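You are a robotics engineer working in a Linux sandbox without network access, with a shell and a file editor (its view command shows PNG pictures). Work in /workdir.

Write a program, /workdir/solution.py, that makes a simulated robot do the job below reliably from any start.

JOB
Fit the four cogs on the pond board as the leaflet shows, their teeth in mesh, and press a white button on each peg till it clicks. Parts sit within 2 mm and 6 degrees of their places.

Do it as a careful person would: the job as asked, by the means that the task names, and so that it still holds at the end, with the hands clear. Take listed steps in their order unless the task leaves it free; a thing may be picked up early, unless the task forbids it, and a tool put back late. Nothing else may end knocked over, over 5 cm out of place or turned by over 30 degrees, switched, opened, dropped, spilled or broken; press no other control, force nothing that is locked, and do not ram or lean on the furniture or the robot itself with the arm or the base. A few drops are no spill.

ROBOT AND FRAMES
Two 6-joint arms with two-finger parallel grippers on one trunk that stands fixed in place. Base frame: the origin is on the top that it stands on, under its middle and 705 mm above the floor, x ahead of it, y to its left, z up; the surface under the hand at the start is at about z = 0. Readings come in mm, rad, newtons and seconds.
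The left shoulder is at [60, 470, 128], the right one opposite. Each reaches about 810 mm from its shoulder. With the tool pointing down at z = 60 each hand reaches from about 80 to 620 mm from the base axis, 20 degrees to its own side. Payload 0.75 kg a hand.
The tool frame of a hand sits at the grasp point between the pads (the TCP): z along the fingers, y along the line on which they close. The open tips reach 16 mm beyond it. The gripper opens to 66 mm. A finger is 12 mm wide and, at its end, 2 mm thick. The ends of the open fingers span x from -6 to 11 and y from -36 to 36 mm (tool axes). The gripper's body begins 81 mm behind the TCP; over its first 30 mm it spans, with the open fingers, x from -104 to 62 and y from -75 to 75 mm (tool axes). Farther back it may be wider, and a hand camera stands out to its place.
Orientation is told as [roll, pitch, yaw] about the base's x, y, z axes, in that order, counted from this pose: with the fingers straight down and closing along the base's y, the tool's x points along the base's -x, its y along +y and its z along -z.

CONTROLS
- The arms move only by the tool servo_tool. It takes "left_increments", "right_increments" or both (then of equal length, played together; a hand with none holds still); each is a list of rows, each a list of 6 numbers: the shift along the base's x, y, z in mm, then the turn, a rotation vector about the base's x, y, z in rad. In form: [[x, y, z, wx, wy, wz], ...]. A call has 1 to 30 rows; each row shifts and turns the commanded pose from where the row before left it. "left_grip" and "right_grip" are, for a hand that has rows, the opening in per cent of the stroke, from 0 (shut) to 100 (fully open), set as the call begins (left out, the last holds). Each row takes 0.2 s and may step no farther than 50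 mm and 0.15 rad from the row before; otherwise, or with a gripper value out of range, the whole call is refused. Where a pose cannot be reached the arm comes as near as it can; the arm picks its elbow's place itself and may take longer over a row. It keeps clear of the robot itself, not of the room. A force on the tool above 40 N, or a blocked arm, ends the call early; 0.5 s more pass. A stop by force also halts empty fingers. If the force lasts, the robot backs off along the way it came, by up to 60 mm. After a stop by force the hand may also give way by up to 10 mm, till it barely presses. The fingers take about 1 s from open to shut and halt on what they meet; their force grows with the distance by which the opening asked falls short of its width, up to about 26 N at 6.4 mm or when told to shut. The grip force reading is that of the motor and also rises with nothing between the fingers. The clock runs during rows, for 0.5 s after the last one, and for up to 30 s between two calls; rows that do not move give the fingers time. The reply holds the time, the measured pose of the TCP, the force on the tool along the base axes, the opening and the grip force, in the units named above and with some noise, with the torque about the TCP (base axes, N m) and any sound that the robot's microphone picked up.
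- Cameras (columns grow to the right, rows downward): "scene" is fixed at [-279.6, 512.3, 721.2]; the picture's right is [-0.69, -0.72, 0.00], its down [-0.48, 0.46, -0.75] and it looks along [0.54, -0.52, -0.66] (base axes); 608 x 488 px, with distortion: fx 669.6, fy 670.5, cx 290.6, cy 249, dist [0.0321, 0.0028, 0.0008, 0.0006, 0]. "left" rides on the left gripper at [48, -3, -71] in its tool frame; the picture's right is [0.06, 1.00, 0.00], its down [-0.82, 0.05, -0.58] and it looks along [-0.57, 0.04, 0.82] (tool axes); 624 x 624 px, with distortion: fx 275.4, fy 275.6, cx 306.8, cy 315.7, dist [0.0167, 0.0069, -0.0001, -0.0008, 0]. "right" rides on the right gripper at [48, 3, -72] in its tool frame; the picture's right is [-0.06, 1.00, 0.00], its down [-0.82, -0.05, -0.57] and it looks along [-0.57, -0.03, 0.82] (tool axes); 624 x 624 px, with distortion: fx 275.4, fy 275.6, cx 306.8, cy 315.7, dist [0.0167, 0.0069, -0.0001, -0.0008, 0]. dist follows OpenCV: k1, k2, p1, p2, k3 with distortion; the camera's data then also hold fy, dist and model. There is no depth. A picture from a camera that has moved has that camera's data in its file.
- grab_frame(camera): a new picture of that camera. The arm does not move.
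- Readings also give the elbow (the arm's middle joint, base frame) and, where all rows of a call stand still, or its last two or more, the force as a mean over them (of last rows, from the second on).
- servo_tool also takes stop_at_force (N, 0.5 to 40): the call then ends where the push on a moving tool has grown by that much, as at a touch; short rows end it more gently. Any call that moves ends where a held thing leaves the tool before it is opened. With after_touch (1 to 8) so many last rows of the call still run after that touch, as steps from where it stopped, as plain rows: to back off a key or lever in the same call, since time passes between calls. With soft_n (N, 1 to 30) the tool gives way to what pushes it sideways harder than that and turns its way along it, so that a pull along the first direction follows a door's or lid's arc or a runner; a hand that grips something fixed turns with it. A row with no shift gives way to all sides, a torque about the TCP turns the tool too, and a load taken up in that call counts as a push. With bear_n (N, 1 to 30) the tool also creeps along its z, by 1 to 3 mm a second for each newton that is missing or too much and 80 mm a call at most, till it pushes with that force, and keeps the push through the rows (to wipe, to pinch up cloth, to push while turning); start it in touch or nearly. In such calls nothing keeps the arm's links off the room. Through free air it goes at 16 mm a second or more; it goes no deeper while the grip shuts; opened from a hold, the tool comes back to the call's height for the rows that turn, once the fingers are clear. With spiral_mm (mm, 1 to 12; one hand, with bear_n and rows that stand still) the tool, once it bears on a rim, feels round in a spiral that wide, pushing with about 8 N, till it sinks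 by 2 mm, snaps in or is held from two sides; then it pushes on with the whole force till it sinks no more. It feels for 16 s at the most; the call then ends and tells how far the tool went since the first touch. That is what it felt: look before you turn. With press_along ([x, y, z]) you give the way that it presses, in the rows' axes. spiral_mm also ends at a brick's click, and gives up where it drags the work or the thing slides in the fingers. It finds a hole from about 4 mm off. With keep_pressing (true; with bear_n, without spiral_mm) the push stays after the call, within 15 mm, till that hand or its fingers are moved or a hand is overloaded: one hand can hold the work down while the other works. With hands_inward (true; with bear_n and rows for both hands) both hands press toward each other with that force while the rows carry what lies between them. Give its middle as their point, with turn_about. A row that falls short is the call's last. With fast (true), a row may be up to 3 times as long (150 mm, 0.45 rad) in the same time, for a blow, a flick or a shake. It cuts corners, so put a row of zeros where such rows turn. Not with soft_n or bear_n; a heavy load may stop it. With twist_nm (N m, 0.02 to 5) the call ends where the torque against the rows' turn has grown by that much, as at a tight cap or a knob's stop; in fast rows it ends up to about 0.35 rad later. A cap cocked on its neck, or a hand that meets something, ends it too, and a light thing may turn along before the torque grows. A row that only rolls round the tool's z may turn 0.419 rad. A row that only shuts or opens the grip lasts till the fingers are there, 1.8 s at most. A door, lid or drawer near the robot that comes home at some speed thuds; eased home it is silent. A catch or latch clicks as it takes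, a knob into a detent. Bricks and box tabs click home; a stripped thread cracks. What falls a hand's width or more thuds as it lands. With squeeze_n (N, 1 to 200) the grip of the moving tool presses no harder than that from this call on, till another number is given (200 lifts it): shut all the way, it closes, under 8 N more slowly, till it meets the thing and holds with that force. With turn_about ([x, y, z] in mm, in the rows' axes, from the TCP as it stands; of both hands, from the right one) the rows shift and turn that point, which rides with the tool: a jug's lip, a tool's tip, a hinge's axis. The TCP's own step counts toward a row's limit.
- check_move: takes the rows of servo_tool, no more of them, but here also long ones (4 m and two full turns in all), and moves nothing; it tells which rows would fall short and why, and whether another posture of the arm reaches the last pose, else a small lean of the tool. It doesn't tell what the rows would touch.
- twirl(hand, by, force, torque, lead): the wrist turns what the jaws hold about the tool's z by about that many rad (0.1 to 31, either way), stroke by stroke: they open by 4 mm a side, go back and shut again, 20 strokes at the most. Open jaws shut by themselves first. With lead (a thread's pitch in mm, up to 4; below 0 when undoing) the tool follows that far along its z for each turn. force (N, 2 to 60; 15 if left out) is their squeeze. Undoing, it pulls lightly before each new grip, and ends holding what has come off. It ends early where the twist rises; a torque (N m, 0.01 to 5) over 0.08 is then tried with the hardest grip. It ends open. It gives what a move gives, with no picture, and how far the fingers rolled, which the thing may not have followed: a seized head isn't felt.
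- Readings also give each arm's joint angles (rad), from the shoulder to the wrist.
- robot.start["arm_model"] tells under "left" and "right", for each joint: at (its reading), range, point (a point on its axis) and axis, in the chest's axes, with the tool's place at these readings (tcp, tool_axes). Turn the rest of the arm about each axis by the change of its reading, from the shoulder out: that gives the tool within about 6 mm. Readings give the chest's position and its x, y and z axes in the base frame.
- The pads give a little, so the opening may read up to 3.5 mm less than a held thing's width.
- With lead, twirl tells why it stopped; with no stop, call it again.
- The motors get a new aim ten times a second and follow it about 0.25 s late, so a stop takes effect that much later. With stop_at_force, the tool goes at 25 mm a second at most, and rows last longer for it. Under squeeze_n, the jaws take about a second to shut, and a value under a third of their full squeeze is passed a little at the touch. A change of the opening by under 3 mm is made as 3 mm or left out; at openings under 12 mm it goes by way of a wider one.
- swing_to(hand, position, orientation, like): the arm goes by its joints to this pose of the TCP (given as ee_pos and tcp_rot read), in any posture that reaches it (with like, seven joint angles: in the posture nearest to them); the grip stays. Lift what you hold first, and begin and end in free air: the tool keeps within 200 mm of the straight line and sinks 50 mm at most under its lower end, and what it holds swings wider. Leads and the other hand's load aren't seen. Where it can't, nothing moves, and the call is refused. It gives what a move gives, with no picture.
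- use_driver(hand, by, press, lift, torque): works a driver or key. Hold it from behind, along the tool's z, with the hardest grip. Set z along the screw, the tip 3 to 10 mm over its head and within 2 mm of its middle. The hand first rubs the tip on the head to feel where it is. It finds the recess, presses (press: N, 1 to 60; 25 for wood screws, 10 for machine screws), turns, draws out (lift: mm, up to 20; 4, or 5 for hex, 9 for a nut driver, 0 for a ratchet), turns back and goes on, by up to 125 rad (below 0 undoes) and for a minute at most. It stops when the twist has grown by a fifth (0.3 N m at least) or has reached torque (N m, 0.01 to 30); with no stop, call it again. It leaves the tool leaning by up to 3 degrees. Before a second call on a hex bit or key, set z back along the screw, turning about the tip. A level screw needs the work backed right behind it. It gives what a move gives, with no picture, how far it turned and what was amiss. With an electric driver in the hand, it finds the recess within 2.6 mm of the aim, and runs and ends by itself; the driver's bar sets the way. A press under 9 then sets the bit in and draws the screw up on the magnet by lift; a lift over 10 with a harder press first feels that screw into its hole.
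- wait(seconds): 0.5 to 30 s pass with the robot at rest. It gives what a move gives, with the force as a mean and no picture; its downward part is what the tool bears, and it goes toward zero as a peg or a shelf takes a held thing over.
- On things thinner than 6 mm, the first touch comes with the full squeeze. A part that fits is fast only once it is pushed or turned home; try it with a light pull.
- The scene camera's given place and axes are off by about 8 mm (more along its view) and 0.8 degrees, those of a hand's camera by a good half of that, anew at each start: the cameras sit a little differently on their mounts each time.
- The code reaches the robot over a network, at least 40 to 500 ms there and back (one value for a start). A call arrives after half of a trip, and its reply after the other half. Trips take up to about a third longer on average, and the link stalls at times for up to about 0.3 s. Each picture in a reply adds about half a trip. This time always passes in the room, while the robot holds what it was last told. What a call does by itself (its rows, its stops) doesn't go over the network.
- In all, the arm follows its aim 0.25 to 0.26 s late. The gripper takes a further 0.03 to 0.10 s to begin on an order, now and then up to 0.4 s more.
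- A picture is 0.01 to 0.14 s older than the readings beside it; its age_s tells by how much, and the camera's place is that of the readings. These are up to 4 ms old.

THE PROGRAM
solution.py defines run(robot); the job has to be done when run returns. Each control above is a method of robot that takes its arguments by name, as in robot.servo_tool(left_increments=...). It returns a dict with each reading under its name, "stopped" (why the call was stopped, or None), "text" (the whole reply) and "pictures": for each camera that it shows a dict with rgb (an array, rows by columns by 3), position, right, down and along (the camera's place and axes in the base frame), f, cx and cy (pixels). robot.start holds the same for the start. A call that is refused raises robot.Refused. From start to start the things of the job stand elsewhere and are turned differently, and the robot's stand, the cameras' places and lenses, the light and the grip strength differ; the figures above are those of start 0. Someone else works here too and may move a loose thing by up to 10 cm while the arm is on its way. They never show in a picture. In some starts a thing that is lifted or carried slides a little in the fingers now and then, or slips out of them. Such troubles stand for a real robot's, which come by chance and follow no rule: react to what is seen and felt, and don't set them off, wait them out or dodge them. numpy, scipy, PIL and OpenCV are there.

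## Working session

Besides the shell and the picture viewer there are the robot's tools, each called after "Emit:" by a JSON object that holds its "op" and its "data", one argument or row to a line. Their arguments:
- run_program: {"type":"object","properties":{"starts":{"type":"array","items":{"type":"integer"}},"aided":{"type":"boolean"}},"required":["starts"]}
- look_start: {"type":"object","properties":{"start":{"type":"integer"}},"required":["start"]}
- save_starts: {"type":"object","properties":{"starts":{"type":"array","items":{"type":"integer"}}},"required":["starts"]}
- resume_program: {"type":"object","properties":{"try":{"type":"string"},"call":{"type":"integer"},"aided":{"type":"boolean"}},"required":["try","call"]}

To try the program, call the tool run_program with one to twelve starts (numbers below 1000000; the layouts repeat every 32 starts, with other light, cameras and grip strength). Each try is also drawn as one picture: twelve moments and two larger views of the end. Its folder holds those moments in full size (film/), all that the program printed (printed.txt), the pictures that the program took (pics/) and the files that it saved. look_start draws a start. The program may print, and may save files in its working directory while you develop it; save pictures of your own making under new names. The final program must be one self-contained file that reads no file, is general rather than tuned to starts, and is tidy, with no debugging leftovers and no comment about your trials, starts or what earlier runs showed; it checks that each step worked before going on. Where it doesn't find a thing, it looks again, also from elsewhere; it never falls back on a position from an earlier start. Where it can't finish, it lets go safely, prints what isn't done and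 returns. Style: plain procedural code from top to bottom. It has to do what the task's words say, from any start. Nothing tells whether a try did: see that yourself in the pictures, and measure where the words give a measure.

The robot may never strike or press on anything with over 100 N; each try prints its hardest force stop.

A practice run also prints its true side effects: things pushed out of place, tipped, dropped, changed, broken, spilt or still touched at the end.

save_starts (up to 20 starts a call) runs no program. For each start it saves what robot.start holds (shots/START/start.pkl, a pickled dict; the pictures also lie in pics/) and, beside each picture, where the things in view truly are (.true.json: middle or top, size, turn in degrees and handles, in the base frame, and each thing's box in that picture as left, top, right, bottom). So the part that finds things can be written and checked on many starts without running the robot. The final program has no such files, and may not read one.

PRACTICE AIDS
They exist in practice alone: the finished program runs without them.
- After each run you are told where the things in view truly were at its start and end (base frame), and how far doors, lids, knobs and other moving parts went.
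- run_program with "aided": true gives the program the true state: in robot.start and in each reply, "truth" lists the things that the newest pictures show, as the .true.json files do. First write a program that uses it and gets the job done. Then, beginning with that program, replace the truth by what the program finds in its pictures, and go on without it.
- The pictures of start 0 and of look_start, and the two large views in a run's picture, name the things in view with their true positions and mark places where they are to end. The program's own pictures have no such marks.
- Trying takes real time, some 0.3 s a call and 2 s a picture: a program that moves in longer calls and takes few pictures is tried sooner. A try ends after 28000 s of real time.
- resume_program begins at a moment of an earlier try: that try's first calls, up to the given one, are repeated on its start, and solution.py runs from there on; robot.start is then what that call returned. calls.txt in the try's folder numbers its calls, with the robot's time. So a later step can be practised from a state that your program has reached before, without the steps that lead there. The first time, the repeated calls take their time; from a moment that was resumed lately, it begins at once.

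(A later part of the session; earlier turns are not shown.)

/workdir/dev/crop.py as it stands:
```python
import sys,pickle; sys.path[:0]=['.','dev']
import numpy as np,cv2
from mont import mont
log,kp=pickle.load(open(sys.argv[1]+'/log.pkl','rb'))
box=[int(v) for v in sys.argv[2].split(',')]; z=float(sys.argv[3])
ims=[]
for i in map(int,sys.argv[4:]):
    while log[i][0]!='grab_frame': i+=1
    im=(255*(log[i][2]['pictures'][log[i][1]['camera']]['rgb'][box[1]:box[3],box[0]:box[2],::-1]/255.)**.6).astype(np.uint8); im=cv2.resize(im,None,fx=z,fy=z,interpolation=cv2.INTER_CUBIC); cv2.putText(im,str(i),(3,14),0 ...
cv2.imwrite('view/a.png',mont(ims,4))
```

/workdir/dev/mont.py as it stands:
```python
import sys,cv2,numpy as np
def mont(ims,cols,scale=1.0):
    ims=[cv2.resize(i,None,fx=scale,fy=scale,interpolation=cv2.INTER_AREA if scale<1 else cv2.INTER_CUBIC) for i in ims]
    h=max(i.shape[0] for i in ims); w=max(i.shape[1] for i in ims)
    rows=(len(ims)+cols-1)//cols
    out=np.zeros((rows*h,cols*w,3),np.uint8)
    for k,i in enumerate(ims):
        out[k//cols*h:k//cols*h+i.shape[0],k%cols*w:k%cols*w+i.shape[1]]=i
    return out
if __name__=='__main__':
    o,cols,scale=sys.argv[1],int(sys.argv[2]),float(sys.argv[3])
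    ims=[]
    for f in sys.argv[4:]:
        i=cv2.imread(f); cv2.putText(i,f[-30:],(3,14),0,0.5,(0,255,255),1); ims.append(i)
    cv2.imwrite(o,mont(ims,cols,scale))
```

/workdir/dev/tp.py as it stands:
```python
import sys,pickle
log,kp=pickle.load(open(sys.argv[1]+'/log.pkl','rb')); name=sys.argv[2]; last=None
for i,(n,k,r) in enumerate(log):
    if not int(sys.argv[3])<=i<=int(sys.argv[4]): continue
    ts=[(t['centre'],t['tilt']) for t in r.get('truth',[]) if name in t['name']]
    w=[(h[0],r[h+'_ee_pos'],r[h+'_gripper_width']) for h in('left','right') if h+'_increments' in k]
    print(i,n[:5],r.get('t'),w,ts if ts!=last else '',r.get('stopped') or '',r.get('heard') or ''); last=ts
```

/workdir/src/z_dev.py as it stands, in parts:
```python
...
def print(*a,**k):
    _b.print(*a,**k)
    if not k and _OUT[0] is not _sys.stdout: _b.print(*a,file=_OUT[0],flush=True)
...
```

```bash
cd /workdir; sed -n 417,432p runs/017_start208/notes.txt | cut -c1-260; python3 dev/tp.py runs/017_start208 button 548 575 | cut -c1-250; python3 dev/crop.py runs/017_start208 0,0,624,624 0.8 550 553 555 562; python3 - <<'E'
import pickle
log,kp=pickle.load(open('/workdir/runs/017_start208/log.pkl','rb'))
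for t in log[555][2]['truth']: print(t)
for i in range(555,564):
    r=log[i][2]; print(i, log[i][0], r.get('left_ee_pos'), r.get('left_tcp_rot'), r.get('left_ft_force'), r.get('left_ft_torque'), r.get('left_gripper_width'))
E
```

```text
The white part: the part is not where it was seen.
[551] parts white [(0.81, [224.5, 243.6, 7.5], 93), (0.66, [331.7, 151.6, 40.8], 3), (0.42, [371.5, 83.1, 35.6], 85)]
[551] ===== white left blue 0 [224.51 243.62   7.49]
[554] parts white [(0.85, [224.5, 243.3, 8.4], 92), (0.54, [330.0, 152.3, 44.4], 6), (0.48, [364.8, 96.8, 49.8], 93)]
[556] parts white [(0.84, [224.9, 243.6, 8.9], 93), (0.55, [329.6, 153.1, 44.8], 4)]
[556] STAND UP 93.11 by 55.0 [-0.26 -0.03 -0.97] [ 0.64  0.07 -0.77]
[561] STOPPED stopped in row 5 (left hand): the force on the tool passed its limit at 45 N (the readings are from after the stop); the commanded pose is now the measured one
[561] TEXT stopped in row 5 (left hand): the force on the tool passed its limit at 45 N (the readings are from after the stop); the commanded pose is now the measured one
The white part: the fingers met something.
[568] parts white [(0.78, [224.3, 242.6, 7.0], 93)]
[568] ===== white left blue 0 [224.3  242.6    7.02]
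[571] parts white [(0.78, [225.3, 242.5, 8.0], 91), (0.73, [330.1, 152.3, 44.7], 3)]
[573] parts white [(0.8, [225.4, 242.5, 8.8], 91), (0.43, [361.2, 133.6, 29.5], 152)]
[573] STAND UP 91.68 by 55.0 [-0.26 -0.03 -0.97] [ 0.64  0.08 -0.77]
[579] STOPPED stopped in row 5 (left hand): the force on the tool passed its limit at 41 N (the readings are from after the stop); the commanded pose is now the measured one
[579] TEXT stopped in row 5 (left hand): the force on the tool passed its limit at 41 N (the readings are from after the stop); the commanded pose is now the measured one
548 grab_ None [] [([357.0, 106.0, 53.0], 0), ([329.0, 155.0, 53.0], 0), ([234.0, 245.0, 9.0], 90), ([359.0, 40.0, 53.0], 0)]  
549 servo 698.7 [('l', [237.0, 229.1, 107.6], 65.6)]   
550 servo 699.9 [('l', [238.3, 227.7, 146.5], 65.6)]   
551 grab_ None []   
552 servo 702.2 [('l', [232.4, 240.9, 106.2], 65.6)]   
553 servo 703.2 [('l', [236.0, 242.6, 109.3], 65.6)]   
554 grab_ None []   
555 servo 705.1 [('l', [234.0, 239.0, 81.6], 65.6)]   
556 grab_ None []   
557 servo 706.7 [('l', [233.1, 240.4, 104.2], 65.6)]   
558 servo 709.1 [('l', [250.8, 245.7, 108.1], 65.6)]   
559 servo 710.7 [('l', [245.6, 248.9, 47.1], 65.6)]   
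560 servo 711.7 [('l', [245.9, 248.3, 38.8], 31.6)]   
561 servo 713.3 [('l', [242.9, 248.0, 29.8], 32.0)]  stopped in row 5 (left hand): the force on the tool passed its limit at 45 N (the readings are from after the stop); the commanded pose is now the measured one 
562 servo 714.5 [('l', [242.9, 247.9, 30.0], 32.0)]   
563 servo 715.8 [('l', [243.0, 247.8, 30.1], 32.0)]   
564 servo 717.0 [('l', [243.2, 247.2, 29.9], 34.7)]   
565 servo 718.5 [('l', [243.7, 247.5, 62.1], 34.7)]   
566 servo 720.6 [('l', [243.9, 247.6, 62.2], 66.0)]   
567 servo 722.1 [('l', [244.1, 246.2, 149.9], 66.0)]   
568 grab_ None []   
569 servo 724.8 [('l', [232.7, 251.1, 104.3], 66.0)]   
570 servo 725.8 [('l', [234.2, 248.7, 108.1], 66.0)]   
571 grab_ None []   
572 servo 727.6 [('l', [235.4, 249.7, 82.4], 66.0)]   
573 grab_ None []   
574 servo 729.3 [('l', [235.7, 250.2, 105.4], 66.0)]   
575 servo 731.5 [('l', [246.6, 247.1, 104.7], 66.0)]   
{'name': 'cog board', 'centre': [335.0, 101.0, 26.0], 'size': [208.0, 143.0, 52.0], 'yaw': -92.0, 'tilt': 0, 'foot_top_z': [0.0, 52.0]}
{'name': 'red cog', 'centre': [329.0, 155.0, 33.0], 'size': [79.0, 78.0, 28.0], 'yaw': -92.0, 'tilt': 0, 'foot_top_z': [19.0, 47.0]}
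{'name': 'yellow cog', 'centre': [358.0, 106.0, 31.0], 'size': [47.0, 45.0, 24.0], 'yaw': 15.0, 'tilt': 0, 'foot_top_z': [19.0, 43.0]}
{'name': 'blue cog', 'centre': [320.0, 75.0, 31.0], 'size': [63.0, 62.0, 24.0], 'yaw': 70.0, 'tilt': 0, 'foot_top_z': [19.0, 43.0]}
{'name': 'green cog', 'centre': [359.0, 39.0, 31.0], 'size': [55.0, 55.0, 24.0], 'yaw': 23.0, 'tilt': 0, 'foot_top_z': [19.0, 43.0]}
{'name': 'peg button', 'centre': [357.0, 106.0, 53.0], 'size': [18.0, 18.0, 18.0], 'yaw': -123.0, 'tilt': 0, 'foot_top_z': [44.0, 62.0]}
{'name': 'peg button', 'centre': [329.0, 155.0, 53.0], 'size': [18.0, 18.0, 18.0], 'yaw': -116.0, 'tilt': 0, 'foot_top_z': [44.0, 62.0]}
{'name': 'peg button', 'centre': [234.0, 245.0, 9.0], 'size': [18.0, 18.0, 18.0], 'yaw': -83.0, 'tilt': 90, 'foot_top_z': [-2.0, 20.0]}
{'name': 'peg button', 'centre': [359.0, 40.0, 53.0], 'size': [18.0, 18.0, 18.0], 'yaw': -44.0, 'tilt': 0, 'foot_top_z': [44.0, 62.0]}
{'name': 'wooden play tray', 'centre': [281.0, 394.0, 7.0], 'size': [270.0, 200.0, 14.0], 'yaw': -91.0, 'tilt': 0, 'foot_top_z': [0.0, 14.0]}
{'name': 'red cube block', 'centre': [330.0, -390.0, 16.0], 'size': [32.0, 32.0, 32.0], 'yaw': -90.0, 'tilt': 0, 'foot_top_z': [0.0, 32.0]}
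{'name': 'blue cylinder block', 'centre': [308.0, -443.0, 19.0], 'size': [34.0, 34.0, 38.0], 'yaw': -73.0, 'tilt': 0, 'foot_top_z': [0.0, 38.0]}
{'name': 'blue stacking ring', 'centre': [285.0, -320.0, 9.0], 'size': [60.0, 60.0, 18.0], 'yaw': -90.0, 'tilt': 0, 'foot_top_z': [0.0, 18.0]}
{'name': 'yellow triangle block', 'centre': [335.0, -493.0, 19.0], 'size': [39.0, 34.0, 38.0], 'yaw': -56.0, 'tilt': 0, 'foot_top_z': [0.0, 38.0]}
{'name': 'green stacking ring', 'centre': [365.0, -265.0, 9.0], 'size': [72.0, 72.0, 18.0], 'yaw': -90.0, 'tilt': 0, 'foot_top_z': [0.0, 18.0]}
{'name': 'shape sorter lid', 'centre': [463.0, -465.0, 89.0], 'moves': 'turns', 'axis': [0.0, 1.0, 0.0], 'pivot': [542.0, -465.0, 86.0], 'now': -0.0, 'shut_open': [0.0, 115.0]}
555 servo_tool [234.0, 239.0, 81.6] [0.006, -0.006, -0.443] [0.7, 0.2, 3.4] [0.1, 0.03, -0.04] 65.6
556 grab_frame None None None None None
557 servo_tool [233.1, 240.4, 104.2] [0.005, -0.005, -0.445] [-0.9, -0.1, -5.8] [-0.16, -0.17, -0.01] 65.6
558 servo_tool [250.8, 245.7, 108.1] [0.021, 0.251, 0.145] [-6.1, 5.5, -2.2] [-0.11, -0.2, 0.01] 65.6
559 servo_tool [245.6, 248.9, 47.1] [0.012, 0.255, 0.138] [2.3, -2.2, 3.5] [0.17, 0.16, -0.05] 65.6
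560 servo_tool [245.9, 248.3, 38.8] [0.015, 0.256, 0.134] [2.2, -0.9, 4.4] [0.13, 0.18, -0.01] 31.6
561 servo_tool [242.9, 248.0, 29.8] [0.009, 0.248, 0.136] [-1.2, 2.0, 7.0] [0.01, -0.16, 0.04] 32.0
562 servo_tool [242.9, 247.9, 30.0] [0.009, 0.248, 0.136] [-2.5, 3.0, 2.3] [-0.05, -0.1, 0.07] 32.0
563 servo_tool [243.0, 247.8, 30.1] [0.009, 0.248, 0.134] [-1.7, 2.4, 1.1] [-0.03, -0.07, 0.07] 32.0
```

View /workdir/view/a.png

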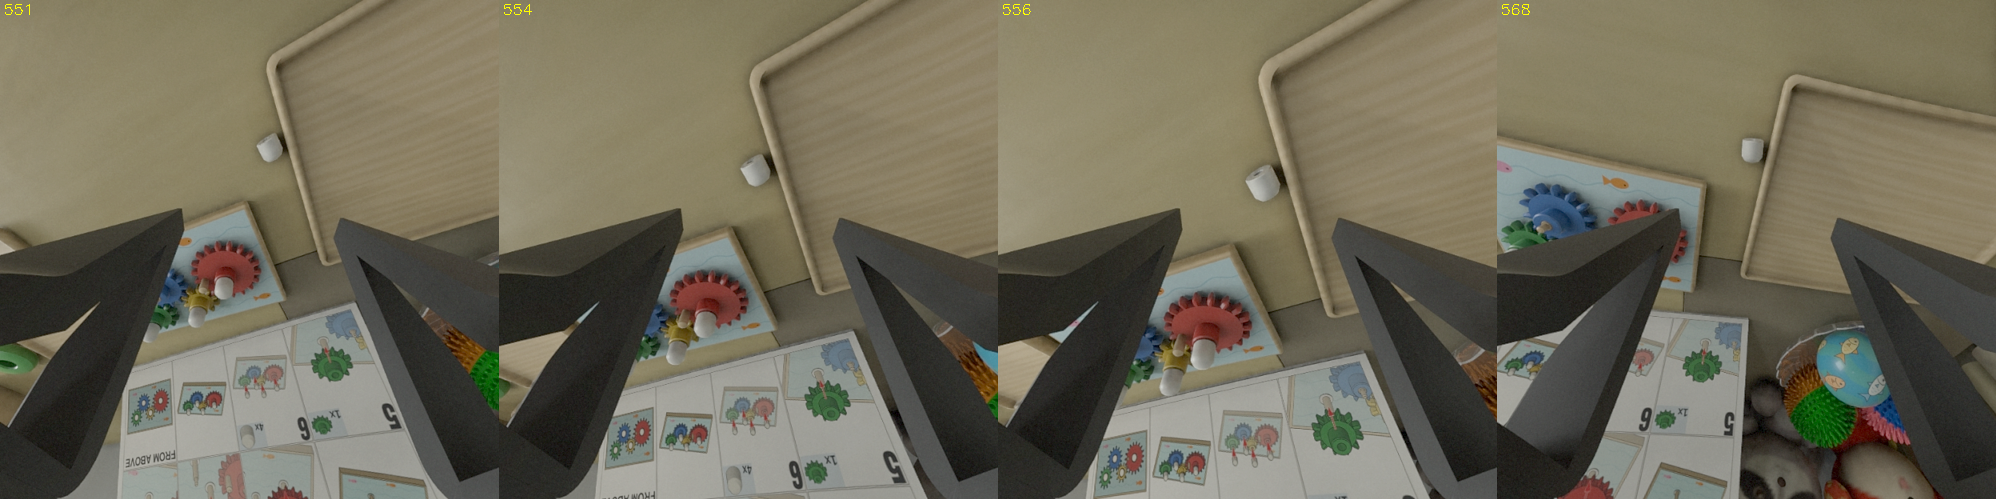

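```bash
cd /workdir; python3 dev/tp.py runs/017_start207 button 566 625 | cut -c1-250 | grep -E "\(\[|stopped"; python3 dev/crop.py runs/017_start207 100,100,524,424 1.15 366 369 570 575 588 590 611 613; grep -n -E "^\[(56|57|58|59|60)" runs/017_start207/notes.txt | cut -c1-200; python3 - <<'E'
import pickle
log,kp=pickle.load(open('/workdir/runs/017_start207/log.pkl','rb'))
for t in log[575][2]['truth'][:12]: print(t)
E
```

```text
566 servo 688.2 [('l', [272.8, 82.5, 76.3], 0.0)] [([215.0, 62.0, 53.0], 0), ([264.0, 142.0, 9.0], 180), ([269.0, 79.0, 53.0], 0), ([292.0, 36.0, 53.0], 0)]  
578 servo 701.7 [('l', [269.3, 145.4, 32.5], 33.9)]  stopped in row 3 (left hand): the force on the tool passed its limit at 45 N (the readings are from after the stop); the commanded pose is now the measured one 
599 servo 727.3 [('l', [287.3, 143.8, 36.9], 31.9)]  stopped in row 3 (left hand): the force on the tool passed its limit at 55 N (the readings are from after the stop); the commanded pose is now the measured one 
619 servo 757.5 [('l', [278.9, 153.5, 31.8], 33.0)] [([215.0, 58.0, 53.0], 0), ([264.0, 137.0, 9.0], 179), ([269.0, 76.0, 53.0], 0), ([292.0, 33.0, 53.0], 0)]  
620 servo 758.5 [('l', [279.1, 150.4, 31.9], 32.4)] [([215.0, 54.0, 53.0], 0), ([264.0, 133.0, 9.0], 180), ([268.0, 73.0, 53.0], 0), ([292.0, 30.0, 53.0], 0)] stopped in row 3 (left hand): the force on the tool passed its limit at 40 N (the readings 
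81:[57] DROP red 0.01 [([328.0, 350.0, 20.0], 0)]
423:[560] board 261 [0.54 0.39 0.04 0.01 0.06 0.11]
424:[560] near [ 0.09 -0.2   6.81] behind 0.0
425:[561] near [-0.59 -0.64  4.11] behind 0
426:[562] near [-0.48 -0.51  0.71] behind 0
427:[563] near [-0.39 -0.46  0.61] behind 1.1
428:[564] near [-0.17 -0.6   0.51] behind 2.2
429:[564] press 3.0 [0. 0. 0.] [-0.6, -0.1, 9.0]
430:[565] TEXT heard: snap
431:[565] press 3.0 [-0.51  0.25 -0.91] [1.6, -3.9, 14.7]
432:[568] PRESSED True
433:[569] board 459 [-0.29 -0.32  0.08  0.01 -0.04 -0.11]
434:[569] seat white 0.71 [-0.26 -0.2  26.93] [0.52 0.38] -0.01
435:[569] ===== white left green 0 [271.47 146.89  10.41]
436:[572] parts white [(0.65, [272.0, 147.5, 4.5], 0), (0.23, [224.4, 32.6, 6.1], 0)]
437:[572] plan [  0.     0.   -27.24]
438:[575] parts white [(0.66, [273.1, 147.8, 5.0], 0), (0.39, [228.8, 32.2, 6.1], 0)]
439:[578] STOPPED stopped in row 3 (left hand): the force on the tool passed its limit at 45 N (the readings are from after the stop); the commanded pose is now the measured one
440:[578] TEXT stopped in row 3 (left hand): the force on the tool passed its limit at 45 N (the readings are from after the stop); the commanded pose is now the measured one
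442:[585] parts white [(0.98, [223.5, 64.3, 43.3], 2), (0.86, [271.4, 147.2, 13.4], 166), (0.7, [302.3, 38.3, 41.5], 3), (0.56, [281.4, 79.3, 48.0], 62)]
443:[585] ===== white left green 0 [271.43 147.15  13.36]
444:[588] parts white [(0.89, [224.5, 64.4, 43.6], 2), (0.8, [273.2, 146.9, 9.7], 163)]
445:[590] parts white [(0.8, [225.7, 65.1, 45.2], 1), (0.8, [274.8, 146.5, 9.3], 163)]
446:[590] STAND UP 163.01 by 45.0 [-0.42 -0.07 -0.91] [ 0.34  0.06 -0.94]
447:[599] STOPPED stopped in row 3 (left hand): the force on the tool passed its limit at 55 N (the readings are from after the stop); the commanded pose is now the measured one
448:[599] TEXT stopped in row 3 (left hand): the force on the tool passed its limit at 55 N (the readings are from after the stop); the commanded pose is now the measured one
450:[608] parts white [(0.94, [223.2, 63.7, 41.8], 4), (0.83, [271.2, 147.0, 10.7], 169), (0.78, [301.9, 38.4, 41.8], 4), (0.71, [278.1, 82.2, 42.4], 1)]
451:[608] ===== white left green 0 [271.19 146.97  10.68]
{'name': 'cog board', 'centre': [270.0, 56.0, 26.0], 'size': [208.0, 143.0, 52.0], 'yaw': -15.0, 'tilt': 0, 'foot_top_z': [0.0, 52.0]}
{'name': 'red cog', 'centre': [215.0, 62.0, 33.0], 'size': [79.0, 78.0, 28.0], 'yaw': -16.0, 'tilt': 0, 'foot_top_z': [19.0, 47.0]}
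{'name': 'yellow cog', 'centre': [269.0, 79.0, 31.0], 'size': [47.0, 45.0, 24.0], 'yaw': 58.0, 'tilt': 0, 'foot_top_z': [19.0, 43.0]}
{'name': 'blue cog', 'centre': [292.0, 36.0, 31.0], 'size': [63.0, 62.0, 24.0], 'yaw': 95.0, 'tilt': 0, 'foot_top_z': [19.0, 43.0]}
{'name': 'green cog', 'centre': [334.0, 66.0, 31.0], 'size': [55.0, 55.0, 24.0], 'yaw': -19.0, 'tilt': 0, 'foot_top_z': [19.0, 43.0]}
{'name': 'peg button', 'centre': [215.0, 62.0, 53.0], 'size': [18.0, 18.0, 18.0], 'yaw': -119.0, 'tilt': 0, 'foot_top_z': [44.0, 62.0]}
{'name': 'peg button', 'centre': [264.0, 142.0, 9.0], 'size': [18.0, 18.0, 18.0], 'yaw': 125.0, 'tilt': 180, 'foot_top_z': [0.0, 18.0]}
{'name': 'peg button', 'centre': [269.0, 79.0, 53.0], 'size': [18.0, 18.0, 18.0], 'yaw': -175.0, 'tilt': 0, 'foot_top_z': [44.0, 62.0]}
{'name': 'peg button', 'centre': [292.0, 36.0, 53.0], 'size': [18.0, 18.0, 18.0], 'yaw': -56.0, 'tilt': 0, 'foot_top_z': [44.0, 62.0]}
{'name': 'wooden play tray', 'centre': [290.0, 288.0, 7.0], 'size': [270.0, 200.0, 14.0], 'yaw': -89.0, 'tilt': 0, 'foot_top_z': [0.0, 14.0]}
{'name': 'blue stacking ring', 'centre': [285.0, -370.0, 9.0], 'size': [60.0, 60.0, 18.0], 'yaw': -90.0, 'tilt': 0, 'foot_top_z': [0.0, 18.0]}
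{'name': 'red cube block', 'centre': [330.0, -440.0, 16.0], 'size': [32.0, 32.0, 32.0], 'yaw': -90.0, 'tilt': 0, 'foot_top_z': [0.0, 32.0]}
```

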